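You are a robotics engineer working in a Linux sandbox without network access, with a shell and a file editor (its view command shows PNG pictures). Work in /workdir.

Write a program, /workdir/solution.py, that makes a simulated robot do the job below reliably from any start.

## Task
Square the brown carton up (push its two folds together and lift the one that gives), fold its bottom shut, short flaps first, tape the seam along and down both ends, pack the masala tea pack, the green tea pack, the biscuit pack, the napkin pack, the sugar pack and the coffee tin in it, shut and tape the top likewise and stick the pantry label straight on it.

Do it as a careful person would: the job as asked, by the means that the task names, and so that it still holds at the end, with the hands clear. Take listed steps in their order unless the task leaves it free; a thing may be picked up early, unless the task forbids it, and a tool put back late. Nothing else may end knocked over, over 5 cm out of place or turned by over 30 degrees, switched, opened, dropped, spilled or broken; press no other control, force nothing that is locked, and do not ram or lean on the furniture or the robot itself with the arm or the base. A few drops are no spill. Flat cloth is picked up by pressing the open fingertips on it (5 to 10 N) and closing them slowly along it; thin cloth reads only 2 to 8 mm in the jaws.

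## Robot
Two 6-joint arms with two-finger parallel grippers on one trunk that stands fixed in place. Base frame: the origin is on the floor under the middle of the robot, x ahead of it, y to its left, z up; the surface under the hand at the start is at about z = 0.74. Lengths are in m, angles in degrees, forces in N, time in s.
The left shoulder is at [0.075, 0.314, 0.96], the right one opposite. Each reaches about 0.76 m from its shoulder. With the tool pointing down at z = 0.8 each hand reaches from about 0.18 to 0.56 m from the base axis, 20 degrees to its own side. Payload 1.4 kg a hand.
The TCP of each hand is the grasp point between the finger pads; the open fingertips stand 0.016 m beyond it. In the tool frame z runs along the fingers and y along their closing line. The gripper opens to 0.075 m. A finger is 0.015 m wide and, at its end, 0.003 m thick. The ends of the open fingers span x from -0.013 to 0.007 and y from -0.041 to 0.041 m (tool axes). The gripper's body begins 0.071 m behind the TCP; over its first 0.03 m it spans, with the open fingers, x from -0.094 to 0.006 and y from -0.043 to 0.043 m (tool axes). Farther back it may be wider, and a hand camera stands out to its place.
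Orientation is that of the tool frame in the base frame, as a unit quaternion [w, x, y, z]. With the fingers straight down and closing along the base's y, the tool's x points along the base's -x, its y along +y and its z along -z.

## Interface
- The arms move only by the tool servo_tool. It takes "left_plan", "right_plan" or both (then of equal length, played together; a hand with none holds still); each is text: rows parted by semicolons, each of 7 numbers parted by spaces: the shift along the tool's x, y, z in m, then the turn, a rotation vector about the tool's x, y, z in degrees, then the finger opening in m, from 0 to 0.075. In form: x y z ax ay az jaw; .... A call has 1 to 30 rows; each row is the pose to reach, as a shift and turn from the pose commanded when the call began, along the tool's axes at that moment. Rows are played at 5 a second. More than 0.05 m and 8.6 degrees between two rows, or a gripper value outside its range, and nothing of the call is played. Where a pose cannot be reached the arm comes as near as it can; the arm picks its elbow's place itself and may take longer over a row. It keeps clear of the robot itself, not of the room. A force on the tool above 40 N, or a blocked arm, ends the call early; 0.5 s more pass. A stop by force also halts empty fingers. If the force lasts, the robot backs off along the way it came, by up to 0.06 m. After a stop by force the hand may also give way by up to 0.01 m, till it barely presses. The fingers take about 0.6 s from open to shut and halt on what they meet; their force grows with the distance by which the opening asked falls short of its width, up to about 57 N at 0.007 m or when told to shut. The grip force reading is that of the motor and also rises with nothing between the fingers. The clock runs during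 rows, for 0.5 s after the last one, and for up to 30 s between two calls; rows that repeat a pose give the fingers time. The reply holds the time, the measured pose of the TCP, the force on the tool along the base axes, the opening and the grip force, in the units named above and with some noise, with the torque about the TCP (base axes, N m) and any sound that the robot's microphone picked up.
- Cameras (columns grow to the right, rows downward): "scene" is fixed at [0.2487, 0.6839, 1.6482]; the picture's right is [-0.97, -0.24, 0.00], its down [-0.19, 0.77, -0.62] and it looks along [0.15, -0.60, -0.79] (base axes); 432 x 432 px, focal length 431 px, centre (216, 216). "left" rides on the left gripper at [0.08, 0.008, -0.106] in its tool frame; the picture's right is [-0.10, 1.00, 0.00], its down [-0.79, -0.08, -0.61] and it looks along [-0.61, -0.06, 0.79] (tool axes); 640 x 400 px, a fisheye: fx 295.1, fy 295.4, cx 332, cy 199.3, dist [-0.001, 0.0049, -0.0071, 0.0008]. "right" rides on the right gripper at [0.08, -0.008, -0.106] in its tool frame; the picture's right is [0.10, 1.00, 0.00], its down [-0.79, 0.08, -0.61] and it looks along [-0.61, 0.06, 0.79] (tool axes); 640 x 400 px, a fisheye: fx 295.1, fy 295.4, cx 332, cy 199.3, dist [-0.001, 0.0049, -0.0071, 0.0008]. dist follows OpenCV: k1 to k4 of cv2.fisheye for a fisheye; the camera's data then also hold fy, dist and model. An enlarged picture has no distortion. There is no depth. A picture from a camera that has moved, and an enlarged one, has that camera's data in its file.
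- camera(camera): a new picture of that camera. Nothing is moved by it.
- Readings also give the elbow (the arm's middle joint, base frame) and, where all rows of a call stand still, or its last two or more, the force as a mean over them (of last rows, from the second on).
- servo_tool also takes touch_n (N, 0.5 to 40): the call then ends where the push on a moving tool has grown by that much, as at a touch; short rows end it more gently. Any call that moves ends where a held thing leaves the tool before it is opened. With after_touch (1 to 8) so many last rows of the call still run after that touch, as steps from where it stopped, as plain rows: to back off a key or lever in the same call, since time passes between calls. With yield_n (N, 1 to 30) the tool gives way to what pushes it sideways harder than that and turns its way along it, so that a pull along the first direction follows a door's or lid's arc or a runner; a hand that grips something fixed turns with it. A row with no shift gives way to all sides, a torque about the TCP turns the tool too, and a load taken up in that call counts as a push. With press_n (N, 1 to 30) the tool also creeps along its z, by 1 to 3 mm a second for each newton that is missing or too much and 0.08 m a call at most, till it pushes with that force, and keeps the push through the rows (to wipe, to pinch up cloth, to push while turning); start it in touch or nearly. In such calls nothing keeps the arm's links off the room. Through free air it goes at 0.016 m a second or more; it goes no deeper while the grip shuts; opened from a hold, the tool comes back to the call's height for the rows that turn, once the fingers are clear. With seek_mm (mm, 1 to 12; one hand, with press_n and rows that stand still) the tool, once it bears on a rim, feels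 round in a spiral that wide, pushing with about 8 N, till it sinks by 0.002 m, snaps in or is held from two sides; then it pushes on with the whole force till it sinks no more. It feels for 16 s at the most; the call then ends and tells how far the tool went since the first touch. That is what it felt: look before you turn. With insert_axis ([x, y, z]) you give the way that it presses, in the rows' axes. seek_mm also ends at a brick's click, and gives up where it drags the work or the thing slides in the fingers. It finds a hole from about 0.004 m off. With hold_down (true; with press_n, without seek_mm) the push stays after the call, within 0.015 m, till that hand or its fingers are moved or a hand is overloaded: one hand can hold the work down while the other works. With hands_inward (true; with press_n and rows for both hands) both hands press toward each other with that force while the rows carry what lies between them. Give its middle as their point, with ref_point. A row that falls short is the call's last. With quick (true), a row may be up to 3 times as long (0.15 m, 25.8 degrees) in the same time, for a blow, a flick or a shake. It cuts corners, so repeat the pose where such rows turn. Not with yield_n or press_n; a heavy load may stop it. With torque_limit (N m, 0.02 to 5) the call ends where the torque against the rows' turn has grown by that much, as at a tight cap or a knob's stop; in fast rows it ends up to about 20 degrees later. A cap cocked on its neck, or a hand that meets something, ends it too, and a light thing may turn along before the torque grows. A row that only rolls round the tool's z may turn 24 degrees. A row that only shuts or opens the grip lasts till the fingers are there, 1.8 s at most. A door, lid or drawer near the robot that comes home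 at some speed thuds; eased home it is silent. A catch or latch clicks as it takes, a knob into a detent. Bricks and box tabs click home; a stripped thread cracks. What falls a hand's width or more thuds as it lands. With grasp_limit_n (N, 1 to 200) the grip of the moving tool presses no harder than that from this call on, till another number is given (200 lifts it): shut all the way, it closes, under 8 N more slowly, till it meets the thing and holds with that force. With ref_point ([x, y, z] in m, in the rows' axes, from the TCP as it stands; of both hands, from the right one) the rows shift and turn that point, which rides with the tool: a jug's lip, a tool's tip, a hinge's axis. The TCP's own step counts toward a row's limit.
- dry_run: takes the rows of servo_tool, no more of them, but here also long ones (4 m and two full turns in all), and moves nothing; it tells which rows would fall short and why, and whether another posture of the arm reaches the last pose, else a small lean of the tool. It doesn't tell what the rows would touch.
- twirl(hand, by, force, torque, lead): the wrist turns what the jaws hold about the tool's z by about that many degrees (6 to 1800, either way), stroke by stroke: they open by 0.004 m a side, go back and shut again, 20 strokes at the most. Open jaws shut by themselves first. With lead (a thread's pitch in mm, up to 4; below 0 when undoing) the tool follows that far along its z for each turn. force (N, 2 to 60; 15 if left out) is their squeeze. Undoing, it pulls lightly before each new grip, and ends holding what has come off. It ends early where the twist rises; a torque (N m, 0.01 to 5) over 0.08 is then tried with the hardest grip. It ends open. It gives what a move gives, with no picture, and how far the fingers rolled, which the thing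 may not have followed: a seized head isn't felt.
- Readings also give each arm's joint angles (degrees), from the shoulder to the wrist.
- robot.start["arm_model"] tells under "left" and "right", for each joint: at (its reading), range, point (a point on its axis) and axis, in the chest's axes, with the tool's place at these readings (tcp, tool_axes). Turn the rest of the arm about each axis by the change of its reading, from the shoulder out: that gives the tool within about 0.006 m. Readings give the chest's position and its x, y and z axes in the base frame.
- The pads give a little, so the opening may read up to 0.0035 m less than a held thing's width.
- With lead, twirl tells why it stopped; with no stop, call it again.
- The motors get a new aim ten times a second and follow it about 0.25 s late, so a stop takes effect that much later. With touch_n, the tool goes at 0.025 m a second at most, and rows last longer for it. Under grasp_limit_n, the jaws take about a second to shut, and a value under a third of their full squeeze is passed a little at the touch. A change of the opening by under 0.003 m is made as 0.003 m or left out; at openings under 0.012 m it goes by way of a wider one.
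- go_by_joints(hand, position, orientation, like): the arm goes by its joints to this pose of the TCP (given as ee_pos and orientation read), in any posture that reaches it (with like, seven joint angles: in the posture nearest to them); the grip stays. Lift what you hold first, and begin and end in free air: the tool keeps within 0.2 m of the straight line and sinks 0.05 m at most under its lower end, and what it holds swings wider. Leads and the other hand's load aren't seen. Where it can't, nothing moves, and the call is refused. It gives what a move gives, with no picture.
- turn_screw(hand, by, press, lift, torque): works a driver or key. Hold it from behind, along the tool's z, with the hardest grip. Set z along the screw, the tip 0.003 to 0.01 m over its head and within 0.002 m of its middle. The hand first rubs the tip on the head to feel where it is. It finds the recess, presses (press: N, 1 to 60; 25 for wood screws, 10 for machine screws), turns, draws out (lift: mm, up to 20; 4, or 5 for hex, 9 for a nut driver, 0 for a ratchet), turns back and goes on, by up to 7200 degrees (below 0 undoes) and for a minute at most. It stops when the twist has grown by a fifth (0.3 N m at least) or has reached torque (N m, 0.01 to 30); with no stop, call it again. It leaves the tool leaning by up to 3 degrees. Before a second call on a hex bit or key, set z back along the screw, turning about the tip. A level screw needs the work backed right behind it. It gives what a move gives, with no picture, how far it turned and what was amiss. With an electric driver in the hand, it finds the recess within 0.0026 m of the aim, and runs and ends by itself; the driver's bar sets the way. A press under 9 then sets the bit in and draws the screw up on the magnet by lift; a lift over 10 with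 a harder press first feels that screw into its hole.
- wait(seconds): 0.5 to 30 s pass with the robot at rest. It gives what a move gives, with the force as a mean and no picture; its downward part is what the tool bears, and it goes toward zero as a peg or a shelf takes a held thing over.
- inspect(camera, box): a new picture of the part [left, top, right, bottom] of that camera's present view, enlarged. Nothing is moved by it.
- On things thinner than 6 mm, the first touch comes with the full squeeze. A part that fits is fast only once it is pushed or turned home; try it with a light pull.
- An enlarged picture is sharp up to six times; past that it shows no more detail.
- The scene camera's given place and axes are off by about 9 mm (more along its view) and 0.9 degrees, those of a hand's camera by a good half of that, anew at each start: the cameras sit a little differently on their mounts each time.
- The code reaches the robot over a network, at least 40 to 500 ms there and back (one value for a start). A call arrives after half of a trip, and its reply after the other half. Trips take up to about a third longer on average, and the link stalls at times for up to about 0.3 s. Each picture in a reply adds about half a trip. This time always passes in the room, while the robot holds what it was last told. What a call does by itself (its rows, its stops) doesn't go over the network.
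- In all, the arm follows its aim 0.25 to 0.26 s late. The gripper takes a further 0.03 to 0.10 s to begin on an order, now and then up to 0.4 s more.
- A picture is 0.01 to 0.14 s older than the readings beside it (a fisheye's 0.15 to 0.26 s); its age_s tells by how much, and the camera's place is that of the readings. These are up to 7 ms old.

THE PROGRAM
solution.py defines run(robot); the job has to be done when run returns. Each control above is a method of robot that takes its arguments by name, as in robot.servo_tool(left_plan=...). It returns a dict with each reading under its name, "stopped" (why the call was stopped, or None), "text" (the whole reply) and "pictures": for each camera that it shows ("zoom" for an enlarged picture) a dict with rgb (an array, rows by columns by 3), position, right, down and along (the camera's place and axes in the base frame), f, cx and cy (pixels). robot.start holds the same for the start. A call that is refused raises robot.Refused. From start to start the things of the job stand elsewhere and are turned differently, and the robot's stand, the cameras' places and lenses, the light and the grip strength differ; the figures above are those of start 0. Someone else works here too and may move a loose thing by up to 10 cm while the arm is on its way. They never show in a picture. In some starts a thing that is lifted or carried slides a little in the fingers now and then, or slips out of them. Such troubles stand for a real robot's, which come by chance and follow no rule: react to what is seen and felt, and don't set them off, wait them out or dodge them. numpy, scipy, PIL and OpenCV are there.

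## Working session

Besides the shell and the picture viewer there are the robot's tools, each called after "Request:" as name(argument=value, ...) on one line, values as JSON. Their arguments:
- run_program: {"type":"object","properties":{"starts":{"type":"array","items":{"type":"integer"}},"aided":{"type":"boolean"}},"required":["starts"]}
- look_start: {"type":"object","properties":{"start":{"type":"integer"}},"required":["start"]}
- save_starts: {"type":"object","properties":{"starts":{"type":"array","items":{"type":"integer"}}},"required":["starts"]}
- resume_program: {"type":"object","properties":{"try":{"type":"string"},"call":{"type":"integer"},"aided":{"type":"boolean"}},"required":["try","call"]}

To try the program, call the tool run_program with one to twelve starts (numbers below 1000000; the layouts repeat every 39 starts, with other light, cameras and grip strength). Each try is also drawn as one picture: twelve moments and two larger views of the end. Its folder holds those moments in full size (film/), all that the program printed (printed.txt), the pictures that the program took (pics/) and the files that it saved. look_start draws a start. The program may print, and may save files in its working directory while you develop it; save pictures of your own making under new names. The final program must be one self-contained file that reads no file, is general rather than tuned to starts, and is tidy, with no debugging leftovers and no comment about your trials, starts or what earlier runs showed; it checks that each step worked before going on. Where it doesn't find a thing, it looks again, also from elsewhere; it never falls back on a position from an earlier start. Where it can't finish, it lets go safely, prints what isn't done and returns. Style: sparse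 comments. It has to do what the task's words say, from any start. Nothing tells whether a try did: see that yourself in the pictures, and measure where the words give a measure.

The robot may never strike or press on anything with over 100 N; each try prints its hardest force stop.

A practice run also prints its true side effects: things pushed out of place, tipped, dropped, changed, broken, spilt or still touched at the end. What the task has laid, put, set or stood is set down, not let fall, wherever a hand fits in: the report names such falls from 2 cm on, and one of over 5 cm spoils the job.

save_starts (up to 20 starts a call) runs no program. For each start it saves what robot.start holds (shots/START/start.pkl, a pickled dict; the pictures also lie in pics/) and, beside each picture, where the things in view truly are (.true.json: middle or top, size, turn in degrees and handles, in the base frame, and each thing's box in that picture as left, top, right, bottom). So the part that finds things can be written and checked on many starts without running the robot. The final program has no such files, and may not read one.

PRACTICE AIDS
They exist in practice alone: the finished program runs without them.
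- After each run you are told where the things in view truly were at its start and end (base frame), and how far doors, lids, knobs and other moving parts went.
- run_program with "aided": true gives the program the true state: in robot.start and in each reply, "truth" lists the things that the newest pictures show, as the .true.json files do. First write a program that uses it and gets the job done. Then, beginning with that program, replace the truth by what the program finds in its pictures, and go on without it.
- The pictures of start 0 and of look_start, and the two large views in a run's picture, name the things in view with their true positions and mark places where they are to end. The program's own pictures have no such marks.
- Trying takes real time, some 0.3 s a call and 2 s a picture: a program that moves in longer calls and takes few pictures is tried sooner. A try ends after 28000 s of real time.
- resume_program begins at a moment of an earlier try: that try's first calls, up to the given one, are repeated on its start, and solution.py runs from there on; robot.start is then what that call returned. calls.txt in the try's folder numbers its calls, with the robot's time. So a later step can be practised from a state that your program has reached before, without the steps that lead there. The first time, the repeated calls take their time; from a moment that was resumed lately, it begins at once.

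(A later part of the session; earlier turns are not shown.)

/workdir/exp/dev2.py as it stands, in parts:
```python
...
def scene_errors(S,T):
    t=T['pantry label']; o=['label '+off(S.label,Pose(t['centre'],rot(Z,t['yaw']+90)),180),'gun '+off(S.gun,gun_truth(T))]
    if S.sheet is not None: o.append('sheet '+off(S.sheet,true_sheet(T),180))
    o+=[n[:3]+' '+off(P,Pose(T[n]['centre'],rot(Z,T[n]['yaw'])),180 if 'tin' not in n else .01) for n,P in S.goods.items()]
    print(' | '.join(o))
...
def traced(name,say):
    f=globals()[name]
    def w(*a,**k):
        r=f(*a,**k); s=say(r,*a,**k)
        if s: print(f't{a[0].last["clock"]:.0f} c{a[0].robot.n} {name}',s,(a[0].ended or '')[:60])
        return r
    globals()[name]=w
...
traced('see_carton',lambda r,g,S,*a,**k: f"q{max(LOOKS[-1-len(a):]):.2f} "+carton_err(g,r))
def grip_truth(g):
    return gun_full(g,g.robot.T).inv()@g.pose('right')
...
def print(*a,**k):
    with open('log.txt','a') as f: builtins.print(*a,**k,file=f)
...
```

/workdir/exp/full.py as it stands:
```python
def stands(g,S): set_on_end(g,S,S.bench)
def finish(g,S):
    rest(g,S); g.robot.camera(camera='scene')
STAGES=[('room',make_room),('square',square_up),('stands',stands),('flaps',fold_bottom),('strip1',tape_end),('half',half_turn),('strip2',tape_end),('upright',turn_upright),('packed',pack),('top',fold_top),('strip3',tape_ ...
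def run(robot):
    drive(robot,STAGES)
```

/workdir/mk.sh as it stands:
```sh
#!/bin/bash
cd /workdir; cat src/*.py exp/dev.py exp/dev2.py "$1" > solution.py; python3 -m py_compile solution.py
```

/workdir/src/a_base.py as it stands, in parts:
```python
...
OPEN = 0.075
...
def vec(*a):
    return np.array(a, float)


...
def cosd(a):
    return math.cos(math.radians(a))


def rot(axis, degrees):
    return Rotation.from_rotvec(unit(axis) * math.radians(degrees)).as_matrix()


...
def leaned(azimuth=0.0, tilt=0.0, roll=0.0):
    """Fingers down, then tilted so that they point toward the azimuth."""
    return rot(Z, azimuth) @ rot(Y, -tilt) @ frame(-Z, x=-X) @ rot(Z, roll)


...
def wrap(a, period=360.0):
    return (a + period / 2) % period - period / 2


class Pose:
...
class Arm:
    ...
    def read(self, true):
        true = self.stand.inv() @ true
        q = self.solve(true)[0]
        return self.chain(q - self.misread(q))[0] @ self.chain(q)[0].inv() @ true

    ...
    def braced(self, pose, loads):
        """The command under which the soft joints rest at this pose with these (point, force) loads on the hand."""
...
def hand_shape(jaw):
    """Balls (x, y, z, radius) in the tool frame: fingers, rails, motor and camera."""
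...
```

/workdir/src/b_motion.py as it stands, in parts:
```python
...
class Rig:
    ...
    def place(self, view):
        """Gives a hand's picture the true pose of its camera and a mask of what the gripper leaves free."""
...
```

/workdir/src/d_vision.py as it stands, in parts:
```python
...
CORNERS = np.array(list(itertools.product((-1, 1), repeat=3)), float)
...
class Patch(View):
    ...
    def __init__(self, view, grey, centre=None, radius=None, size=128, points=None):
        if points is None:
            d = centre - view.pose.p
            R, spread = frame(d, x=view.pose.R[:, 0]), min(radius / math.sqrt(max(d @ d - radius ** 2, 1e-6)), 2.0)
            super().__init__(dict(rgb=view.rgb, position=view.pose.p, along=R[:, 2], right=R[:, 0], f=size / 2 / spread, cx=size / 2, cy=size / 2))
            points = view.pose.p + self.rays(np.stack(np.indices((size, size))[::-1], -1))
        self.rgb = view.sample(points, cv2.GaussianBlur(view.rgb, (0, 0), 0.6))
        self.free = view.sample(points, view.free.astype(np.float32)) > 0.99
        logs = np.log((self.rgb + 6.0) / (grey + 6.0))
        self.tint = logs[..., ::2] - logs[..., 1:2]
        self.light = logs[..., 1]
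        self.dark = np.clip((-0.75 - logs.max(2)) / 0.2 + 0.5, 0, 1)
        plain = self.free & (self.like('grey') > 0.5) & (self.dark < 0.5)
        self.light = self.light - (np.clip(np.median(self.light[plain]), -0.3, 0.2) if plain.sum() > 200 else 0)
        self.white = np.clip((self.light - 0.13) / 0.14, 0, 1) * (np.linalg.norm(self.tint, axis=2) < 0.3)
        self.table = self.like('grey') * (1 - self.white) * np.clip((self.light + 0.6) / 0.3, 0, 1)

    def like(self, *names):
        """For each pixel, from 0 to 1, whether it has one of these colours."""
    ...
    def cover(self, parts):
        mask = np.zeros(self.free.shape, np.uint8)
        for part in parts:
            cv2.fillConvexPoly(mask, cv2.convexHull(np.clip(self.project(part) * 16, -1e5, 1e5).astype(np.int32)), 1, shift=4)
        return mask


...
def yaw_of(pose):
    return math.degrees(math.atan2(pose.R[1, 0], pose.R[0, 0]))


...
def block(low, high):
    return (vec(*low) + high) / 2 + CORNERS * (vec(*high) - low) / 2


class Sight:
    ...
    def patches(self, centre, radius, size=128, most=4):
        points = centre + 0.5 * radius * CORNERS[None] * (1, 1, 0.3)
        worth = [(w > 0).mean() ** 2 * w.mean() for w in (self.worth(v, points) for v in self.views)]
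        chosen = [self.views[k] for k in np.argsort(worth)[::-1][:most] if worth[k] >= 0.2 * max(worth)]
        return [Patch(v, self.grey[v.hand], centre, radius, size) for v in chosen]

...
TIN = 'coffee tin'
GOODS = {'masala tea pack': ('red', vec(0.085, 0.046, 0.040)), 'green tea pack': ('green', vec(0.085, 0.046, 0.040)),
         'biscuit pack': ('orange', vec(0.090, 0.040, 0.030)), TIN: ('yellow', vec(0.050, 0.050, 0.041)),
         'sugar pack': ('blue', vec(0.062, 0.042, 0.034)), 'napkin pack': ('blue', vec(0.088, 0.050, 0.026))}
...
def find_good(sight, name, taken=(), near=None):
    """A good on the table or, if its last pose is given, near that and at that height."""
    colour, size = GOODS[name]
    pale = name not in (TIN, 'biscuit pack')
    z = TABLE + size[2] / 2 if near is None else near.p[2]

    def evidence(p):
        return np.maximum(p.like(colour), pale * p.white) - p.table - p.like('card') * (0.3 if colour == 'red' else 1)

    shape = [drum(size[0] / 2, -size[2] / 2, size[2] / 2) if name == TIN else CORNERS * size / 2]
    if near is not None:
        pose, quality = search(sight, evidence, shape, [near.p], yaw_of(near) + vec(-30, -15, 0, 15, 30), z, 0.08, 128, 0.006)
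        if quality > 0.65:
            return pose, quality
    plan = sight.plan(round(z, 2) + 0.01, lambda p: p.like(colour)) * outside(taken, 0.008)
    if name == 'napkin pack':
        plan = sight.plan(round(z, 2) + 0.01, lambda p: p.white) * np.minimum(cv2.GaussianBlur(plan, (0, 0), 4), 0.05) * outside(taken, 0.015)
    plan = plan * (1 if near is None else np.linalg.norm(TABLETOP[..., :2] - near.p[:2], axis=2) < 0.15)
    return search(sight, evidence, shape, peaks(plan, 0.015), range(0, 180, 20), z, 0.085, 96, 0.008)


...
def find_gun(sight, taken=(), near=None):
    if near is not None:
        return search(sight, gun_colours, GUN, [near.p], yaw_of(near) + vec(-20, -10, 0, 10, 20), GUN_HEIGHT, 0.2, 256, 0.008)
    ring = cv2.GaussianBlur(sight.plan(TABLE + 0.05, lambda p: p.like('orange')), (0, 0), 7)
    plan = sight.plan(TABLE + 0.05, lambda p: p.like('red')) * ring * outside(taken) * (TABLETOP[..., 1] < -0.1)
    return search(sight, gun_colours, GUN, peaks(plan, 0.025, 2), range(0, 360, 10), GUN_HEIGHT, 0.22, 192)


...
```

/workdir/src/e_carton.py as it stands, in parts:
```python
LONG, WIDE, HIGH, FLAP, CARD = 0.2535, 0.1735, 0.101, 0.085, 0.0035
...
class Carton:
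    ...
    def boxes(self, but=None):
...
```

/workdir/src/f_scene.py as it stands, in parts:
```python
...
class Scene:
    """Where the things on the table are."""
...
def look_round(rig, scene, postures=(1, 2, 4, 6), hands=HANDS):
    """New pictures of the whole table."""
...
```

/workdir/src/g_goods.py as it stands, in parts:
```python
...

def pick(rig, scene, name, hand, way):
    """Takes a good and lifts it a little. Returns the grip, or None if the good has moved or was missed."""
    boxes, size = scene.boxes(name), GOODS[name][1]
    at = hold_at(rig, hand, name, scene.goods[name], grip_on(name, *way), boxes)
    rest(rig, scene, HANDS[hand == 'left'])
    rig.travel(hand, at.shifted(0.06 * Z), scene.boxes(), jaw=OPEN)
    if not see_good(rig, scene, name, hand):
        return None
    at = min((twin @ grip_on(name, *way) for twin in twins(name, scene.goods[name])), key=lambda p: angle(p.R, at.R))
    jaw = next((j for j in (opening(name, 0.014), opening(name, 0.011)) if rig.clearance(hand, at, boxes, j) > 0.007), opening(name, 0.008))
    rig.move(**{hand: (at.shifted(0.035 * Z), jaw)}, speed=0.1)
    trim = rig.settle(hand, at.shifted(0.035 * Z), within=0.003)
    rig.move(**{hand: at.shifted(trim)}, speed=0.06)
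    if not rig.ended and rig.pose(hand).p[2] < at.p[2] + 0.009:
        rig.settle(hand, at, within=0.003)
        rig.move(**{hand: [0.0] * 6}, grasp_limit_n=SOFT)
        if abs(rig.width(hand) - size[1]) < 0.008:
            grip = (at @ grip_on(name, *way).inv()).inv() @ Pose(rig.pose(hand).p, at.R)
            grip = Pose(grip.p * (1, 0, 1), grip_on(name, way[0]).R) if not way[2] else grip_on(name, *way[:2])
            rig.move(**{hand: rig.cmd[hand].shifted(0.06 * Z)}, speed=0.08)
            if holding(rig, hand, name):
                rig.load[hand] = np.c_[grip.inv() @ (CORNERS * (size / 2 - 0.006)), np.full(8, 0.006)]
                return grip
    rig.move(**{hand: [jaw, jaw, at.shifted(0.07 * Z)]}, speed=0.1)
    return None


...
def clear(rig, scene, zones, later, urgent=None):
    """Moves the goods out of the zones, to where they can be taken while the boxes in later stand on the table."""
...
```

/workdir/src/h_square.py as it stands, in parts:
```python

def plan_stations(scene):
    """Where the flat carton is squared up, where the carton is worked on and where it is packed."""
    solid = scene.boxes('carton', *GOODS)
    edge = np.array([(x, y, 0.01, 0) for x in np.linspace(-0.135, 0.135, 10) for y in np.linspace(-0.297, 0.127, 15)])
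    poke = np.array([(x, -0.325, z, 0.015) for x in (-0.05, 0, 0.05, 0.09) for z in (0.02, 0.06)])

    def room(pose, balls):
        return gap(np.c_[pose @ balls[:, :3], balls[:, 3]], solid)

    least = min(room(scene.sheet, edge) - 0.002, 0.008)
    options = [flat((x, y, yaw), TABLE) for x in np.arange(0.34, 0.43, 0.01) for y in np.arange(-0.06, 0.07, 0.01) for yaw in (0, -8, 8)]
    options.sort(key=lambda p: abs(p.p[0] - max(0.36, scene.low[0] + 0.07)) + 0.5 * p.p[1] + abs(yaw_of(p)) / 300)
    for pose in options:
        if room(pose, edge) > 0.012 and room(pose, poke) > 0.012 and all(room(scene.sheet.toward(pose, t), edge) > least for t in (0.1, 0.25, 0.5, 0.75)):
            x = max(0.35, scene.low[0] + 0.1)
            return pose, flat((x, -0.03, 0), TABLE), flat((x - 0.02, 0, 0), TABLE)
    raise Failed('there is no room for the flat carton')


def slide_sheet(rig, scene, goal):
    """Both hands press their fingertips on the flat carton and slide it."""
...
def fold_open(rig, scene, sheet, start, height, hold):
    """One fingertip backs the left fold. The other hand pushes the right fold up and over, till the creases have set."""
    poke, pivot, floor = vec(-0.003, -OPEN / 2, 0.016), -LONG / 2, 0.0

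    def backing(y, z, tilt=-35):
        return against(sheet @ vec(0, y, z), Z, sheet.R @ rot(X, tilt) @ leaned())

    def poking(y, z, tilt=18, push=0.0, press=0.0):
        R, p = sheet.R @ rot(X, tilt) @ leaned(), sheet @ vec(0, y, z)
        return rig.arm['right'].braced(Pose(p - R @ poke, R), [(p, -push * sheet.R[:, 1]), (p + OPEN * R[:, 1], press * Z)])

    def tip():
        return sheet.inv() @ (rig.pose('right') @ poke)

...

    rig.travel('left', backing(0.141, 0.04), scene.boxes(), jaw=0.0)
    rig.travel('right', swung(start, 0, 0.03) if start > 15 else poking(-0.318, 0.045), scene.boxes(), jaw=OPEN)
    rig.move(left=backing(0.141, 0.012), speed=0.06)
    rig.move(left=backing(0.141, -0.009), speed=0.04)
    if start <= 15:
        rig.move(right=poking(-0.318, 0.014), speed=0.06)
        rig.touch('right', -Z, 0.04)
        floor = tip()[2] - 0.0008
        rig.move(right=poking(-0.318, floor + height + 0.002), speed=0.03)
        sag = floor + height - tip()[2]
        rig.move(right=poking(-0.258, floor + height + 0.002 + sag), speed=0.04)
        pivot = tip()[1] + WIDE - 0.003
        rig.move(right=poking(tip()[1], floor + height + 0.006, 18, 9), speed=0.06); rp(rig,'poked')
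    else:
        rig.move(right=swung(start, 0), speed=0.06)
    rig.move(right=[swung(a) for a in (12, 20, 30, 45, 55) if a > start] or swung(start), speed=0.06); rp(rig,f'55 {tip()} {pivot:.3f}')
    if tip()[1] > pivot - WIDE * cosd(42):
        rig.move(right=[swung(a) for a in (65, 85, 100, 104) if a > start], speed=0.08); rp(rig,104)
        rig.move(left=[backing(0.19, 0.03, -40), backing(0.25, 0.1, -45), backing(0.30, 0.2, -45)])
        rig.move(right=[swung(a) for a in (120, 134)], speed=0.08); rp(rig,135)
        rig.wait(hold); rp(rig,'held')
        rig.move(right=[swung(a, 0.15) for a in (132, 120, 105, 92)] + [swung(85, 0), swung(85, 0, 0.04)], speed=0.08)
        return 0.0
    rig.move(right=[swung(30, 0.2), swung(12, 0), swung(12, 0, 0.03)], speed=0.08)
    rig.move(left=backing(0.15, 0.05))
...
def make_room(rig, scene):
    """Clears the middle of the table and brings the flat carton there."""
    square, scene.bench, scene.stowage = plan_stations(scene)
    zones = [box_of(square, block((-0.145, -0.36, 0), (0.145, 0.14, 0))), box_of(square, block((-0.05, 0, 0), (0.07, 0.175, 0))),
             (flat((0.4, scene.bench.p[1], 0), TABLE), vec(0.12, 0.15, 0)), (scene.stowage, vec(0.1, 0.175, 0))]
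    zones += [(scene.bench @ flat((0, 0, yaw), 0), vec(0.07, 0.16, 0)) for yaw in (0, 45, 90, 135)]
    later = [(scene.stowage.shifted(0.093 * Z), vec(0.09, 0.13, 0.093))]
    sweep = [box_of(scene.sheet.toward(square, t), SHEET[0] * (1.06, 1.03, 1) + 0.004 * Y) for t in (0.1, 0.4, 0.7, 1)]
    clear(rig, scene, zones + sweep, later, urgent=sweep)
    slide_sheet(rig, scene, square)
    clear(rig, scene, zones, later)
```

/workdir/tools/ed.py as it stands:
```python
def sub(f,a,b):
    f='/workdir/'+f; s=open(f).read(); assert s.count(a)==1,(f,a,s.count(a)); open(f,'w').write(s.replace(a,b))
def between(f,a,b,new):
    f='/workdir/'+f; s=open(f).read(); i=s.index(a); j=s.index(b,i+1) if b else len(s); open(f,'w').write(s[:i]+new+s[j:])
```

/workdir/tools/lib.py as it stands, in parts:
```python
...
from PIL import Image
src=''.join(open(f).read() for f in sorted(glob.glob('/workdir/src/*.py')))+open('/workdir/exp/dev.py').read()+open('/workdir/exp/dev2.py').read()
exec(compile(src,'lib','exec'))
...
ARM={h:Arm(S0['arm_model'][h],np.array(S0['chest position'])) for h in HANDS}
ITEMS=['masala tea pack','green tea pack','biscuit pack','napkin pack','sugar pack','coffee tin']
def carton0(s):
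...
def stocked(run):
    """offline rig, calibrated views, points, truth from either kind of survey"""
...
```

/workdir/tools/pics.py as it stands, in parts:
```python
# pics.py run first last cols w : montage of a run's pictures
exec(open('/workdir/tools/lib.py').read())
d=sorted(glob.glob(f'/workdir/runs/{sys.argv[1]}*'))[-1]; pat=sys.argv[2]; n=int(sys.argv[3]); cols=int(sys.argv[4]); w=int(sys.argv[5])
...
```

View /tmp/m.png

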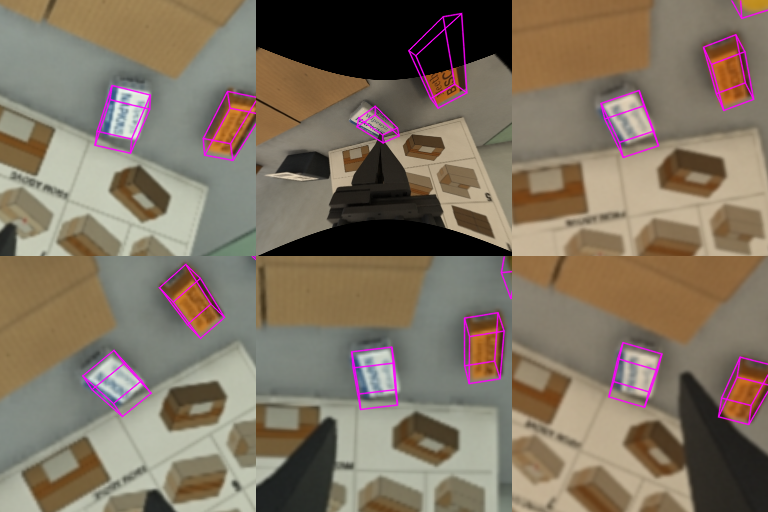

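```bash
cd /workdir && ls -d runs/*/stock.pkl runs/*/survey.pkl 2>/dev/null | tr '\n' ' '; cat > /tmp/t3.py <<'E'
exec(open('/workdir/tools/lib.py').read())
for run in ['094_start10','094_start4','094_start5','094_start7','094_start12','094_start18']:
    g,views,pts,T=stocked(run); S=Scene(g,views,pts)
    t=T['napkin pack']; P=Pose(t['centre'],rot(Z,t['yaw']))
    a=[];b=[]
    for p in S.sight.patches(P.p,.08,128,4):
        m=(cv2.erode(p.cover([P@(CORNERS*GOODS['napkin pack'][1]/2)]),np.ones((7,7)))>0)&(p.white>.5)&p.free
        a.append(np.c_[p.tint[m],p.light[m]])
    B=S.fixed[0][0]@vec(-.05,0,-.05)
    for p in S.sight.patches(B,.12,128,4):
        m=(p.white>.5)&p.free&(p.cover([S.fixed[0][0]@block((-.05,-.2,-.14),(-.05,.2,.1))])>0)
        b.append(np.c_[p.tint[m],p.light[m]])
    a=np.vstack(a);b=np.vstack(b)
    print(run,len(a),np.percentile(a,(10,50,90),axis=0).T.round(2).tolist(),len(b),np.percentile(b,(10,50,90),axis=0).T.round(2).tolist() if len(b) else '')
E
python3 /tmp/t3.py
```

```text
runs/074_start0/survey.pkl runs/074_start1/survey.pkl runs/074_start2/survey.pkl runs/074_start3/survey.pkl runs/075_start22/stock.pkl runs/075_start9/stock.pkl runs/076_start1/stock.pkl runs/076_start22/stock.pkl runs/076_start26/stock.pkl runs/076_start9/stock.pkl runs/077_start1/stock.pkl runs/077_start22/stock.pkl runs/077_start26/stock.pkl runs/077_start9/stock.pkl runs/094_start10/stock.pkl runs/094_start12/stock.pkl runs/094_start18/stock.pkl runs/094_start4/stock.pkl runs/094_start5/stock.pkl runs/094_start7/stock.pkl 094_start10 3802 [[-0.05, -0.0, 0.02], [-0.01, 0.02, 0.07], [0.25, 0.4, 0.5]] 4528 [[0.03, 0.03, 0.04], [-0.05, -0.05, -0.05], [0.21, 0.22, 0.24]]
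094_start4 4651 [[-0.04, -0.0, 0.02], [-0.01, 0.02, 0.07], [0.25, 0.4, 0.46]] 4 [[0.03, 0.04, 0.04], [-0.06, -0.05, -0.05], [0.2, 0.2, 0.2]]
094_start5 4968 [[-0.04, -0.01, 0.02], [-0.01, 0.02, 0.07], [0.24, 0.37, 0.47]] 795 [[0.03, 0.04, 0.04], [-0.07, -0.06, -0.05], [0.2, 0.2, 0.21]]
094_start7 5737 [[-0.04, -0.0, 0.02], [-0.01, 0.01, 0.07], [0.26, 0.41, 0.49]] 0 
094_start12 4758 [[-0.04, 0.0, 0.02], [-0.02, 0.01, 0.05], [0.25, 0.39, 0.48]] 814 [[0.03, 0.04, 0.04], [-0.05, -0.04, -0.04], [0.2, 0.2, 0.21]]
094_start18 5688 [[-0.04, 0.01, 0.03], [-0.01, 0.03, 0.08], [0.27, 0.44, 0.53]] 16292 [[0.04, 0.05, 0.06], [-0.04, -0.03, -0.02], [0.22, 0.27, 0.32]]
```

```bash
cd /workdir && cat > tools/t_goods.py <<'E'
exec(open('/workdir/tools/lib.py').read())
for run in sys.argv[1:]:
    g,views,pts,T=stocked(run); S=Scene(g,views,pts)
    e={n:(P.p-T[n]['centre'])[:2]*1000 for n,P in S.goods.items()}; m=np.median(list(e.values()),0)
    print(run,*[f"{n[:3]}{np.round(e[n]-m).astype(int).tolist()}{0 if n==TIN else wrap(yaw_of(P)-T[n]['yaw'],180):.0f}" for n,P in S.goods.items()])
E
R="094_start10 094_start4 094_start5 094_start7 094_start12 094_start18 077_start1 077_start9 077_start22 077_start26"
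python3 tools/t_goods.py $R
python3 - <<'E'
exec(open('/workdir/tools/ed.py').read())
sub('src/d_vision.py',"""    def evidence(p):
        return np.maximum(p.like(colour), pale * p.white) - p.table - p.like('card') * (0.3 if colour == 'red' else 1)
""","""    def evidence(p):
        return np.maximum(p.like(colour), pale * (p.white - p.cream)) - p.table - p.cream - p.like('card') * (0.3 if colour == 'red' else 1)
""")
sub('src/d_vision.py',"lambda p: p.white) * np.minimum(cv2.Gauss","lambda p: p.white - p.cream) * np.minimum(cv2.Gauss")
sub('src/d_vision.py',"        self.table = self.like('grey') * (1","        self.cream = self.white * np.clip((self.tint[..., 0] - self.tint[..., 1] - 0.035) / 0.03, 0, 1) * np.clip((0.42 - self.light) / 0.1, 0, 1)\n        self.table = self.like('grey') * (1")
E
echo; python3 tools/t_goods.py $R
```

```text
094_start10 mas[-2, -2]0 gre[36, 33]0 bis[2, 1]-0 cof[-3, -1]0 sug[-3, -1]5 nap[15, 9]-5
094_start4 mas[-1, 0]-1 gre[2, 0]-0 bis[-1, 1]2 cof[0, 0]0 sug[1, 0]-2 nap[0, 1]3
094_start5 mas[0, -2]1 gre[-1, -2]-0 bis[1, 3]-2 cof[0, 0]0 sug[0, 0]-1 nap[-9, 1]2
094_start7 mas[1, 1]-1 gre[0, -1]0 bis[-1, 0]1 cof[1, 1]0 sug[0, 0]-3 nap[0, -1]-3
094_start12 mas[-1, 0]-1 gre[1, 0]-3 bis[-3, 3]-2 cof[2, 0]0 sug[2, 0]2 nap[-4, 5]-0
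094_start18 mas[-4, 1]-2 gre[1, -2]0 bis[2, 4]-4 cof[-2, 0]0 sug[-1, -2]-2 nap[3, 0]-2
077_start1 mas[2, 1]-0 gre[2, -1]1 bis[0, 2]-2 cof[-3, -1]0 sug[-4, 1]4 nap[0, -3]5
077_start9 mas[-1, 0]-2 gre[1, 4]-1 bis[8, 4]-4 cof[-4, -4]0 sug[2, 0]-1 nap[-1, -4]-0
077_start22 mas[-1, 2]-0 gre[0, 0]1 bis[0, 0]-0 cof[2, -1]0 sug[2, -1]-5 nap[-1, 0]-1
077_start26 mas[1, -1]0 gre[-2, 0]1 bis[-1, 1]0 cof[-1, 0]0 sug[1, -1]-3 nap[2, 1]-6

094_start10 mas[-1, -2]0 gre[35, 32]-1 bis[3, 1]-0 cof[-2, -1]0 sug[-2, -1]5 nap[1, 3]-0
094_start4 mas[0, -1]1 gre[1, -1]-2 bis[-1, 1]2 cof[0, 0]0 sug[1, 0]-2 nap[0, 1]3
094_start5 mas[1, -1]0 gre[-1, -1]-0 bis[1, 2]-3 cof[0, 0]0 sug[0, 0]-0 nap[-8, 1]2
094_start7 mas[2, 1]-1 gre[-1, -2]2 bis[-1, 0]1 cof[1, 1]0 sug[0, 0]-3 nap[0, -1]-3
094_start12 mas[-1, 0]-1 gre[1, 0]-2 bis[-3, 3]-2 cof[2, -1]0 sug[2, -1]-2 nap[-3, 3]-1
094_start18 mas[-4, 0]0 gre[1, -2]0 bis[2, 4]-4 cof[-1, 0]0 sug[-1, -2]-2 nap[3, 0]-2
077_start1 mas[2, 2]-2 gre[3, -1]1 bis[0, 2]-2 cof[-4, -1]0 sug[-4, 1]4 nap[0, -2]6
077_start9 mas[-2, 0]-2 gre[1, 4]-1 bis[9, 4]-4 cof[-3, -4]0 sug[2, 0]-3 nap[-1, -4]-0
077_start22 mas[-2, 3]-0 gre[0, 0]-1 bis[-1, 0]-0 cof[0, -1]0 sug[1, -1]-4 nap[1, 0]-2
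077_start26 mas[1, 0]-1 gre[-2, 2]-0 bis[-1, 1]0 cof[-1, 0]0 sug[2, -1]0 nap[3, 0]-9
```

```bash
cd /workdir && cat src/i_turn.py src/l_pack.py && cat tools/t_pack.py
```

```text
LEANS = np.array([rot(Z, az) @ rot(Y, -tilt) @ frame(-Z, x=-X) @ rot(Z, roll)
                  for az in range(-90, 91, 15) for tilt in range(10, 71, 10) for roll in range(-150, 151, 15)])


def ease(rig, hand, pose, boxes, others=(), shape=hand_shape(0.0)):
    """0 for a pose well within reach and clear of everything, less for a tight one."""
    q, reach = rig.arm[hand].solve(pose)
    if reach < 4:
        return -99
    balls = rig.arm[hand].balls(q, shape)
    room = min([gap(balls[18:], boxes + FRAME)] + [gap_between(balls, b) for b in others])
    return min(reach - 15, 0) + 1000 * min(room - 0.018, 0)


def plan_tips(rig, hand, side, path, spot, axis, swings):
    """The hand's pose along a path of the carton, with its shut fingertips on a spot of a wall.
    They grip only with their outer edge, so the closing line lies in the plane of the tool's tilt."""
    def at(R, swing, t, away=0.0):
        c = path(t)
        middle, out, _ = c.hinge(side)
        point = middle + c.pose.R @ spot + (CARD / 2 + away) * out
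        return against(point, out, rot(axis, np.interp(t, (0, 0.5, 1), swing)) @ R), point, out

    out = path(0.5).hinge(side)[1]
    boxes = {t: path(t).boxes() for t in (0, 0.5, 1)}
    best = (-25, None, None)
    for (k, swing), off, phase, s in itertools.product(enumerate(swings), (50, 57, 44), range(-100, 101, 10), (1, -1)):
        R = frame(-cosd(off) * out - sind(off) * rot(out, phase) @ Z, y=s * out)
        score = -abs(off - 50) / 3 - 4 * k - abs(phase) / 100
        for t in boxes:
            if score > best[0]:
                score += ease(rig, hand, at(R, swing, t)[0], boxes[t])
        best = max(best, (score, R, swing), key=lambda b: b[0])
    if best[1] is None:
        raise Failed('the carton is out of reach')
    if best[0]<-3: print('tips',hand,round(best[0]),best[2],Pose(0*Z,best[1]))
    return functools.partial(at, *best[1:])


def squeeze_along(rig, scene, path, spot, axis, swings, force):
    """Both hands squeeze the carton between their fingertips and take it along a path.
    They turn about the axis by the first of the swings (angles at start, middle and end) that they can."""
    sides = sorted(SIDES, key=lambda side: -path(0.5).hinge(side)[1][1])[::3]
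    tips = {hand: plan_tips(rig, hand, side, path, spot, axis, swings) for hand, side in zip(HANDS, sides)}

    def at(hand, t, away=0.0, push=0.0):
        pose, point, out = tips[hand](t, away)
        return rig.arm[hand].braced(pose, [(point, push * out)])

    meet(rig, scene, {h: at(h, 0, 0.025) for h in HANDS})
    rig.move(**{h: [at(h, 0), at(h, 0, 0, force)] for h in HANDS}, speed=0.05)
    steps = np.linspace(0, 1, 3 + round(angle(path(0).pose.R, path(1).pose.R) / 10))[1:]
    rig.move(**{h: [at(h, t, 0, force) for t in steps] for h in HANDS}, speed=0.06, spin=25)
    rig.move(**{h: [at(h, 1), at(h, 1, 0.03)] for h in HANDS}, speed=0.06)
    scene.carton = path(1)


def shove(rig, scene, dx, dy, turn):
    carton = scene.carton

    def path(t):
        c = carton.moved(0, 0, t * turn)
        return c.moved(*(carton.middle() - c.middle())[:2] + t * vec(dx, dy), 0)

    squeeze_along(rig, scene, path, -HIGH / 2 * Z, Z, [vec(-turn, 0, turn) * share for share in (0.5, 0.4, 0.3)], 4)


def tip_over(rig, scene):
    """Rolls the carton over its far edge, with the fingertips on its end walls as an axle."""
    carton, spot = scene.carton, vec(-0.035, 0, -0.044)
    ahead, axis, _ = carton.pose.R.T
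    edge = vec(WIDE / 2, 0, -carton.depth)

    def reach(a):
        return (rot(Y, a) @ (spot - edge))[0]

    def path(t):
        a = 90 * t
        slid = reach(a) - reach(0) - (reach(np.clip(a, 22, 72)) - reach(22))
        return carton.at(Pose(carton.pose @ edge - slid * ahead, rot(axis, a) @ carton.pose.R) @ Pose(-edge))

    squeeze_along(rig, scene, path, spot, axis, [(-lead, 0, 0) for lead in (48, 40, 30)], 7)
    scene.carton = Carton(Pose(scene.carton.pose @ (-HIGH * Z), rot(Z, carton.yaw()) @ LYING), shut=True)


def bring(rig, scene, goal, near=0.015, askew=5, **free):
    """Slides the carton till its middle and its yaw are those of the goal; half turns go clockwise."""
    for _ in range(9):
        yaw = scene.carton.yaw()
        miss, turn = (goal.p - scene.carton.middle())[:2], wrap(yaw_of(goal) - yaw + 60) - 60
        if np.linalg.norm(miss) < near and abs(turn) < askew:
            return
        way = math.copysign(1, turn)
        lag = 3 * (abs(turn) > 3)
        shove(rig, scene, *miss, way * (lag + min(abs(turn), 57 - (way * yaw + 12) % 45)))
        see_carton(rig, scene, **free)
    raise Failed('the carton could not be brought into place')


def stand_up(rig, scene, goal):
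    """Pinches the upper flap of the lying carton, swings that end up and sets the carton down."""
    carton = scene.carton
    crease = Pose(carton.hinge('far')[0], rot(Z, carton.yaw()))
    foot = crease @ vec(carton.depth, 0, -WIDE)

    def raised(a, lift=0.0):
        R = crease.R @ rot(Y, a)
        return Pose(foot - R @ vec(carton.depth, 0, -WIDE) + lift * Z, R)

    def carried(a, end, lift):
        p = raised(a, lift).p
        p[:2] = raised(15).p[:2] + (end - raised(15).p[:2]) * max((a - 15) / 75, 0) ** 1.5
        return Pose(p, raised(a).R)

    def pinch(K, pitch, way, jaw=0.0, back=0.0):
        R = K.R @ rot(Y, pitch)
        grip = K @ (-FLAP * X) + (0.03 - back) * R[:, 0] + max(jaw / 2 - 0.008, 0) * R[:, 2]
        return Pose(grip, frame(R @ rot(Z, way[0]) @ X, y=way[1] * R[:, 2]))

    def path(way, end):
        swing = [pinch(carried(a, end, 0.012), max(30 - a, 0) / 2, way) for a in (25, 40, 55, 70, 82, 90)]
        return [pinch(crease, 30, way, 0.06, 0.05), pinch(crease, 30, way, 0.06), pinch(raised(15), 15, way)] + swing + [pinch(carried(90, end, -0.004), 0, way)]

    options = []
    for hand, swerve, flip, short in itertools.product(HANDS, (-40, -30, -20, 20, 30, 40), (1, -1), (0, 0.02, 0.04)):
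        end = goal.p[:2] + (WIDE / 2 - short) * crease.R[:2, 0]
        poses = path((swerve, flip), end)
        reach = rig.arm[hand].margin(*poses)
        if reach > 4:
            room = min(rig.clearance(hand, p, scene.boxes('carton'), 0.06) for p in poses[:3])
            options.append((min(reach, 12) + 1000 * min(room, 0.018) - 200 * short - abs(swerve) / 10, hand, poses, end))
    if not options:
        raise Failed('the flap to lift the carton by is out of reach')
    _, hand, poses, end = max(options, key=lambda o: o[0])
    rest(rig, scene, HANDS[hand == 'left'])
    rig.travel(hand, poses[0], scene.boxes(), jaw=0.06)
    rig.move(**{hand: poses[1]}, speed=0.06)
    rig.move(**{hand: [(poses[2], 0.012), 0.0, 0.0, 0.0, 0.0]}, speed=0.06, grasp_limit_n=25); rp(rig,'pinched')
    held = 0.0008 < rig.width(hand) < 0.007
    if held:
        rig.move(**{hand: poses[3:-1]}, speed=0.08, spin=25); rp(rig,'hang')
        rig.move(**{hand: poses[-1]}, speed=0.04); rp(rig,'down')
        scene.carton = carton.at(Pose([*goal.p[:2], TABLE + carton.depth], crease.R)).moved(*end - WIDE / 2 * crease.R[:2, 0] - goal.p[:2], 0)
    else:
        rig.move(**{hand: (poses[1], 0.06)}, speed=0.06)
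    away = rig.cmd[hand] @ Pose(-0.055 * Z)
    rig.move(**{hand: [0.035, 0.035, 0.035, away]}, speed=0.08)


def set_on_end(rig, scene, goal):
    for _ in range(4):
        lying = scene.carton
        stand_up(rig, scene, goal)
        if not see_carton(rig, scene, lying, skews=None if lying.shut else (0,)).lying():
            return
    raise Failed('the carton could not be stood up')


def turn_upright(rig, scene):
    for _ in range(3):
        bring(rig, scene, scene.bench, near=0.025, askew=8)
        standing = scene.carton
        tip_over(rig, scene)
        if see_carton(rig, scene, standing).lying():
            return set_on_end(rig, scene, scene.stowage)
    raise Failed('the carton could not be turned over')


FLOOR = 0.008
SLOTS = {'masala tea pack': (0.03, -0.072, -0.01, None), 'green tea pack': (-0.03, -0.072, -0.01, None),
         'biscuit pack': (0.028, 0.017, -0.011, None), 'napkin pack': (-0.029, 0.017, -0.011, None),
         'sugar pack': (0.028, 0.002, 0, 'biscuit pack'), TIN: (-0.029, 0.002, 0, 'napkin pack')}


def slot_of(carton, name):
    """Where a good is let down, before it is slid to the right. The left end stays free for its flap."""
    x, y, _, under = SLOTS[name]
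    height = FLOOR + GOODS[name][1][2] / 2 + (GOODS[under][1][2] if under else 0)
    return carton.pose @ Pose(vec(x, y, height - carton.depth), rot(Z, -90))


def stow(rig, scene, name, grip):
    """Takes a good down the middle of the carton and sets it in its slot. False if it slipped out on the way."""
    x, y, slide, under = SLOTS[name]
    slot, (across, along, _) = slot_of(scene.carton, name), scene.carton.pose.R.T
    at = slot.shifted(0.002 * Z) @ Pose(0 * Z, rot(X, -240 * x)) @ grip
    over = at.shifted((0.018 if under else 0.046) * Z)
    entry = (slot @ grip).shifted(-x * across + 0.012 * (y < 0) * along)
    entry.p[2] = scene.carton.pose.p[2] + 0.05
    rig.travel('left', entry, scene.boxes(name), speed=0.12, spin=30)
    if not holding(rig, 'left', name):
        return False
    rig.move(left=[over.shifted(0.012 * Z - 0.2 * x * across), over], speed=0.08)
    trim = rig.settle('left', over); rp(rig,f'over {trim.round(3)} {good_in(rig,scene,name)}')
    for dodge in (0 * Z, -0.2 * x * across + 0.005 * along, -0.2 * x * across - 0.006 * along, 0.012 * along):
        rig.move(left=[over.shifted(trim + dodge), at.shifted(trim + dodge)], speed=0.05); rp(rig,f'low {(rig.pose("left").p-at.p).round(3)} {good_in(rig,scene,name)}')
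        if rig.pose('left').p[2] < at.p[2] + 0.009:
            break
    trim = trim + slide * along
    rig.move(left=[at.shifted(trim + 0.002 * Z), at.shifted(trim - 0.005 * Z)], speed=0.04); rp(rig,f'set {(rig.pose("left").p-at.p).round(3)} {good_in(rig,scene,name)}')
    held = holding(rig, 'left', name)
    let_go(rig, 'left', opening(name, 0.004))
    rig.move(left=[over.shifted(trim + 0.012 * Z), entry], speed=0.08)
    scene.goods[name] = slot.shifted(slide * along)
    return held


def restage(rig, scene, name):
    """Moves a good to where the left hand can take it in the way that its slot asks for."""
    boxes = scene.boxes(name)
    spots = (s for spacing in (0.03, 0.016) for s in free_spots(scene, name, [(scene.carton.pose, vec(0.11, 0.15, 0))], spacing)
             if packing_way(rig, name, s, boxes))
    if plan := plan_carry(rig, scene, name, spots, ['left']):
        if grip := pick(rig, scene, name, *plan[:2]):
            put(rig, scene, name, plan[0], grip, plan[2])
    elif plan := plan_drag(rig, scene, name):
        drag(rig, scene, name, *plan)
    return plan is not None


def pack(rig, scene):
    bring(rig, scene, scene.stowage, near=0.025, askew=10)
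    for name in SLOTS:
        for _ in range(8):
            way = packing_way(rig, name, scene.goods[name], scene.boxes(name))
            if way is None:
                if not restage(rig, scene, name):
                    raise Failed(f'the {name} is out of reach')
            elif grip := pick(rig, scene, name, 'left', way):
                if stow(rig, scene, name, grip):
                    break
                rig.load['left'] = None
                find_again(rig, scene, name)
        else:
            raise Failed(f'the {name} could not be packed')
        see_carton(rig, scene)
import sys; sys.path.insert(0,'/workdir/tools')
from t_clear import *
import t_clear
def stow(rig,S,n,grip): S.goods[n]=lib.slot_of(S.carton,n); log.append('>'); return True
lib.stow=stow
def one(s):
    S=fake(s); log.clear(); t0=time.time()
    try:
        make_room(g,S); log.append('||'); S.sheet=None; S.carton=Carton(S.stowage.shifted(.103*Z),shut=True); lib.pack(g,S)
    except Failed as e: log.append('FAIL '+str(e))
    k=log.index('||') if '||' in log else 0
    return f'{s} {time.time()-t0:.0f}s n={k} '+' '.join(log[k:k+22]).replace(' >','>')+(log[-1] if len(log)>k+22 else ''),(draw(S) if 'FAIL' in log[-1] else None)
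if __name__=='__main__':
    import multiprocessing as mp
    with mp.Pool(2) as p: R=p.map(one,list(map(int,sys.argv[1:])) or range(39),1)
    for r,_ in R: print(r)
    bad=[i for _,i in R if i is not None]
    if bad: save(grid(bad,3))
```

```bash
cd /workdir && cat tools/t_clear.py; cat src/c_calibrate.py | sed -n 1,30p
```

```text
import sys,time; sys.path.insert(0,'/workdir/tools')
import lib
from lib import *
class Rb: start=S0
g=BaseRig(Rb)
log=[]
def pick(rig,S,n,h,way): log.append(f'{n[:3]}:{h[0]}{way[0]}/{way[2]}'); return True
def put(rig,S,n,h,grip,goal): S.goods[n]=goal
def drag(rig,S,n,h,R,goal): log.append(f'{n[:3]}:DRAG{h[0]}{np.linalg.norm(goal.p-S.goods[n].p):.2f}'); S.goods[n]=goal
def slide_sheet(rig,S,P): log.append(f'[sheet {P.p[:2].round(2)} {yaw_of(P):.0f}]'); S.sheet=P
lib.pick,lib.put,lib.drag,lib.slide_sheet=pick,put,drag,slide_sheet
def fake(s):
    T=truths(s); S=object.__new__(Scene); S.carton=None; S.sheet=carton0(s)
    S.goods={n:Pose(T[n]['centre'],rot(Z,T[n]['yaw'])) for n in GOODS}
    t=T['pantry label']; S.label=Pose(t['centre'],rot(Z,wrap(t['yaw']+90,180)))
    c=S.sheet@SHEET[0]; S.gun=flat((max(.39,S.sheet.p[0]+.03),c[:,1].min()-.08,10),GUN_HEIGHT)
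    px=max(max(p.p[0] for p in S.goods.values())+.06,.63)
    S.fixed=[box_of(Pose([px,.09,TABLE],rot(Y,30)),block((0,-.225,0),(.1,.225,.3))),box_of(S.label,FEEDER)]
    c=np.vstack([P@(CORNERS*h) for P,h in S.boxes()[2:]]); S.low,S.high=c[:,:2].min(0),c[:,:2].max(0); S.low[0]=max(S.low[0],.19); S.high[1]=max(S.high[1]+.03,.40)
    return S
def draw(S):
    im=np.full((300,400,3),255,np.uint8); px=lambda p:np.c_[(0.55-p[:,1])*400,(0.85-p[:,0])*400].astype(np.int32)
    for P,h in S.boxes(): cv2.polylines(im,[cv2.convexHull(px(P@(CORNERS*h)))],True,(0,0,0))
    for P,h in Zs: cv2.polylines(im,[cv2.convexHull(px(P@(CORNERS*h)))],True,(255,0,0))
    cv2.rectangle(im,*map(tuple,px(np.array([S.low,S.high])).tolist()),(0,0,255)); return im
bad=[]; Zs=[]; _c=lib.clear
def cl(g,S,z,*a,**k): Zs[:]=z; return _c(g,S,z,*a,**k)
lib.clear=cl
if __name__=='__main__':
  for s in (map(int,sys.argv[1:]) if sys.argv[1:] else range(39)):
    S=fake(s); log.clear(); t0=time.time()
    try: make_room(g,S)
    except Failed as e: log.append('FAIL '+str(e))
    if 'FAIL' in log[-1]: bad.append(draw(S))
    print(s,f'{time.time()-t0:.0f}s',' '.join(log[:14]),log[-1] if len(log)>14 else '')
  if bad: save(grid(bad,3))


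SURVEY = [(0.24, -0.01, 1.08, -15, 30, -45), (0.25, -0.04, 1.11, -45, 30, -30), (0.40, -0.02, 1.08, -30, 30, 0),
          (0.37, 0.12, 0.90, -30, 60, 45), (0.23, 0.24, 1.02, 15, 10, 15), (0.24, 0.43, 1.09, 0, 30, 30),
          (0.31, 0.46, 1.01, -15, 40, -45)]
UNKNOWN = [(Pose([0.5, 0, 0.75]), vec(0.4, 0.9, 0.07)), (Pose([0.86, 0, 0.9]), vec(0.32, 0.9, 0.13))]


def sided(hand, x, y, z, azimuth, tilt, roll):
    """A pose of the left hand, or its mirror image for the right one."""
    s = 1 if hand == 'left' else -1
    return Pose([x, s * y, z], leaned(s * azimuth, tilt, s * roll))


def tracks(views):
    """Features seen in several pictures: for each sighting the picture, the feature and the ray in the camera's axes."""
    sift, found = cv2.SIFT_create(1500, contrastThreshold=0.02), []
    for view in views:
        mask = cv2.erode(view.free.astype(np.uint8), np.ones((19, 19), np.uint8))
        points, marks = sift.detectAndCompute(cv2.cvtColor(view.rgb, cv2.COLOR_RGB2GRAY), mask)
        rays = view.rays(np.array([p.pt for p in points]) - 0.25)
        found.append((np.sqrt(marks / marks.sum(1, keepdims=True)), rays, rays @ view.pose.R))
    first = np.cumsum([0] + [len(f[0]) for f in found])
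    links = []
    for i, j in itertools.combinations(range(len(views)), 2):
        likeness = found[i][0] @ found[j][0].T
        b, apart = likeness.argmax(1), np.maximum(1 - np.sort(likeness, 1)[:, -2:], 0)
        plane = np.cross(found[i][1], found[j][1][b]) @ unit(views[j].pose.p - views[i].pose.p)
        a = np.flatnonzero((apart[:, 1] < 0.64 * apart[:, 0]) & (likeness.argmax(0)[b] == np.arange(len(b))) & (np.abs(plane) < 0.25))
        if len(a) >= 10:
```

```bash
cd /workdir && python3 - <<'E'
exec(open('/workdir/tools/ed.py').read())
sub('src/h_square.py',"""    poke = np.array([(x, -0.325, z, 0.015) for x in (-0.05, 0, 0.05, 0.09) for z in (0.02, 0.06)])
""","""    poke = np.c_[poke_at(-0.318, 0) @ hand_shape(OPEN)[:, :3], hand_shape(OPEN)[:, 3]]
""")
sub('src/h_square.py',"""

def plan_stations(scene):""","""

POKE = vec(-0.003, -OPEN / 2, 0.016)


def poke_at(y, z, tilt=18):
    \"\"\"The open hand, in the flat carton's frame, with its outer fingertip at this place.\"\"\"
    R = rot(X, tilt) @ leaned()
    return Pose(vec(0, y, z) - R @ POKE, R)


def plan_stations(scene):""")
sub('src/h_square.py',"""    for pose in options:
        if room(pose, edge) > 0.012 and room(pose, poke) > 0.012 and""","""    for berth, pose in itertools.product((0.028, 0.018, 0.008), options):
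        if room(pose, edge) > 0.012 and room(pose, poke) > berth and""")
sub('src/h_square.py',"    poke, pivot, floor = vec(-0.003, -OPEN / 2, 0.016), -LONG / 2, 0.0\n","    pivot, floor = -LONG / 2, 0.0\n")
sub('src/h_square.py',"""        R, p = sheet.R @ rot(X, tilt) @ leaned(), sheet @ vec(0, y, z)
        return rig.arm['right'].braced(Pose(p - R @ poke, R), [(p, -push * sheet.R[:, 1]), (p + OPEN * R[:, 1], press * Z)])
""","""        at = sheet @ poke_at(y, z, tilt)
        return rig.arm['right'].braced(at, [(at @ POKE, -push * sheet.R[:, 1]), (at @ (POKE + OPEN * Y), press * Z)])
""")
sub('src/h_square.py',"(rig.pose('right') @ poke)","(rig.pose('right') @ POKE)")
sub('src/h_square.py',"floor = tip()[2] - 0.0008","floor = min(tip()[2], 0.003) - 0.0008")
sub('src/h_square.py',"    if tip()[1] > pivot - WIDE * cosd(42):","    if pivot < 0.027 - LONG / 2 and tip()[1] > pivot - WIDE * cosd(42):")
sub('src/h_square.py',"""    square, scene.bench, scene.stowage = plan_stations(scene)
""","""    undisturbed(rig, scene)
    square, scene.bench, scene.stowage = plan_stations(scene)
""")
sub('src/h_square.py',"""    slide_sheet(rig, scene, square)
    clear(rig, scene, zones, later)
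""","""    slide_sheet(rig, scene, square)
    for _ in range(3):
        clear(rig, scene, zones, later)
        if undisturbed(rig, scene):
            break
""")
sub('src/g_goods.py',"""def pick(rig, scene, name, hand, way):""","""def undisturbed(rig, scene):
    \"\"\"Looks whether the loose things still stand where they did, and notes where not.\"\"\"
    sight, same = look_round(rig, scene), True
    for name, old in scene.goods.items():
        pose, quality = find_good(sight, name, scene.boxes(name), old)
        if quality > 0.6 and np.linalg.norm(pose.p - old.p) > 0.015:
            scene.goods[name], same = pose, False
    pose, quality = find_gun(sight, scene.boxes('gun'))
    if quality > 0.6 and np.linalg.norm(pose.p - scene.gun.p) > 0.02:
        scene.gun = pose
    return same


def pick(rig, scene, name, hand, way):""")
sub('exp/dev2.py',"def grip_truth(g):","""def _und(r,g,S): scene_errors(S,g.robot.T); return str(r)
traced('undisturbed',_und)
def grip_truth(g):""")
sub('tools/t_clear.py',"lib.pick,lib.put","lib.undisturbed=lambda g,S:True\nlib.pick,lib.put")
E
grep -n "^LONG\|^WIDE\|LONG, " src/*.py | head -3; python3 tools/t_clear.py | cut -c1-150
```

```text
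src/e_carton.py:3:LONG, WIDE, HIGH, FLAP, CARD = 0.2535, 0.1735, 0.101, 0.085, 0.0035
0 0s cof:l0/0 [sheet [0.36 0.02] 0] mas:l0/0 sug:l40/12 
1 0s mas:l0/0 [sheet [0.38 0.03] 0] cof:DRAGl0.15 sug:DRAGr0.22 sug:r20/0 sug:l10/0 
2 0s gre:l0/0 nap:l30/0 [sheet [ 0.36 -0.05] 0] bis:l40/-12 
3 0s [sheet [0.36 0.05] 0] nap:l0/0 cof:l-10/0 bis:r0/12 bis:l0/0 
4 0s [sheet [ 0.36 -0.06] 0] nap:l0/0 sug:l-20/12 mas:DRAGr0.21 mas:r0/0 mas:l0/0 
5 0s mas:l0/0 [sheet [0.36 0.01] 0] bis:DRAGl0.10 
6 0s bis:l0/0 mas:l0/0 [sheet [0.36 0.06] 0] 
7 0s mas:l0/0 [sheet [ 0.36 -0.05] 0] 
8 0s bis:l0/0 [sheet [ 0.36 -0.06] 0] cof:l0/0 sug:DRAGl0.07 
9 0s mas:l10/0 nap:l10/0 [sheet [0.34 0.  ] 0] cof:l40/0 
10 0s [sheet [0.36 0.06] 0] mas:l0/0 
11 0s [sheet [ 0.36 -0.02] 0] bis:l10/0 mas:l-10/0 
12 0s bis:l0/0 [sheet [0.36 0.03] 0] sug:DRAGl0.12 mas:DRAGl0.07 
13 0s [sheet [ 0.37 -0.04] 0] bis:l0/0 sug:l-30/12 cof:l40/-12 
14 0s mas:l0/0 [sheet [ 0.36 -0.06] 0] bis:l0/0 
15 0s [sheet [0.34 0.06] 0] mas:l0/0 
16 0s [sheet [ 0.36 -0.06] 0] nap:l0/0 mas:l0/0 bis:DRAGr0.16 bis:r10/0 bis:l0/0 
17 0s mas:l0/0 [sheet [ 0.36 -0.06] 0] sug:l40/-12 cof:DRAGl0.24 cof:l0/0 
18 0s bis:l0/0 mas:l-20/0 [sheet [0.36 0.01] 0] nap:l0/0 
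19 0s bis:l-10/0 [sheet [ 0.36 -0.06] 0] sug:l0/0 
20 0s [sheet [ 0.36 -0.06] 0] bis:l0/0 mas:l0/0 
21 0s gre:l20/0 [sheet [ 0.37 -0.06] 0] mas:l0/0 sug:DRAGr0.20 sug:r10/0 sug:l20/0 
22 0s [sheet [0.36 0.04] -8] 
23 0s [sheet [0.37 0.03] 0] mas:l0/0 sug:DRAGl0.18 sug:l40/12 
24 0s mas:l20/0 [sheet [0.36 0.03] 0] sug:l0/0 bis:DRAGr0.23 bis:r0/0 bis:l0/0 
25 0s [sheet [0.36 0.01] 0] gre:l0/0 sug:r20/12 sug:l0/0 mas:DRAGl0.04 mas:l20/12 bis:DRAGr0.18 bis:r0/0 bis:l0/0 
26 0s bis:l0/0 mas:l0/0 [sheet [ 0.36 -0.03] 0] cof:l0/0 sug:r30/0 sug:l-10/0 
27 0s bis:l0/0 mas:l0/0 [sheet [ 0.36 -0.06] 0] nap:l0/0 
28 0s cof:l0/0 [sheet [ 0.36 -0.05] 0] 
29 0s mas:l0/0 [sheet [ 0.36 -0.04] 0] nap:l0/0 bis:r0/12 bis:l0/0 
30 0s cof:l0/0 [sheet [0.36 0.  ] 0] gre:l0/0 nap:DRAGl0.10 nap:l30/0 sug:DRAGr0.12 sug:r0/0 sug:l0/0 
31 0s [sheet [ 0.36 -0.05] 0] gre:l0/0 sug:DRAGl0.22 
32 0s [sheet [ 0.36 -0.06] 0] nap:l0/0 gre:l30/-12 mas:l0/0 
33 0s [sheet [0.36 0.06] 0] mas:l0/0 bis:l30/12 
34 0s mas:l0/0 cof:l-10/0 [sheet [ 0.36 -0.06] 0] bis:l0/0 sug:l0/0 
35 0s [sheet [ 0.36 -0.06] 0] mas:l0/0 bis:DRAGl0.09 bis:l-10/12 
36 0s gre:l0/0 mas:l0/0 [sheet [0.38 0.03] 0] bis:DRAGr0.19 bis:r0/0 bis:l-10/0 
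37 0s [sheet [0.36 0.01] 0] gre:l0/0 sug:r0/12 sug:l0/0 bis:DRAGr0.15 bis:r0/0 bis:l0/0 
38 1s [sheet [ 0.36 -0.03] 0] mas:l0/0 nap:l0/0 cof:l0/0 bis:DRAGr0.12 bis:r0/0 bis:l-10/0 
```

```bash
cd /workdir && sed -i 's/pivot < 0.027 - LONG/pivot < 0.031 - LONG/' src/h_square.py && ./mk.sh exp/full.py && python3 -c "import ast;ast.parse(open('solution.py').read())"
```

```text
(no output)
```

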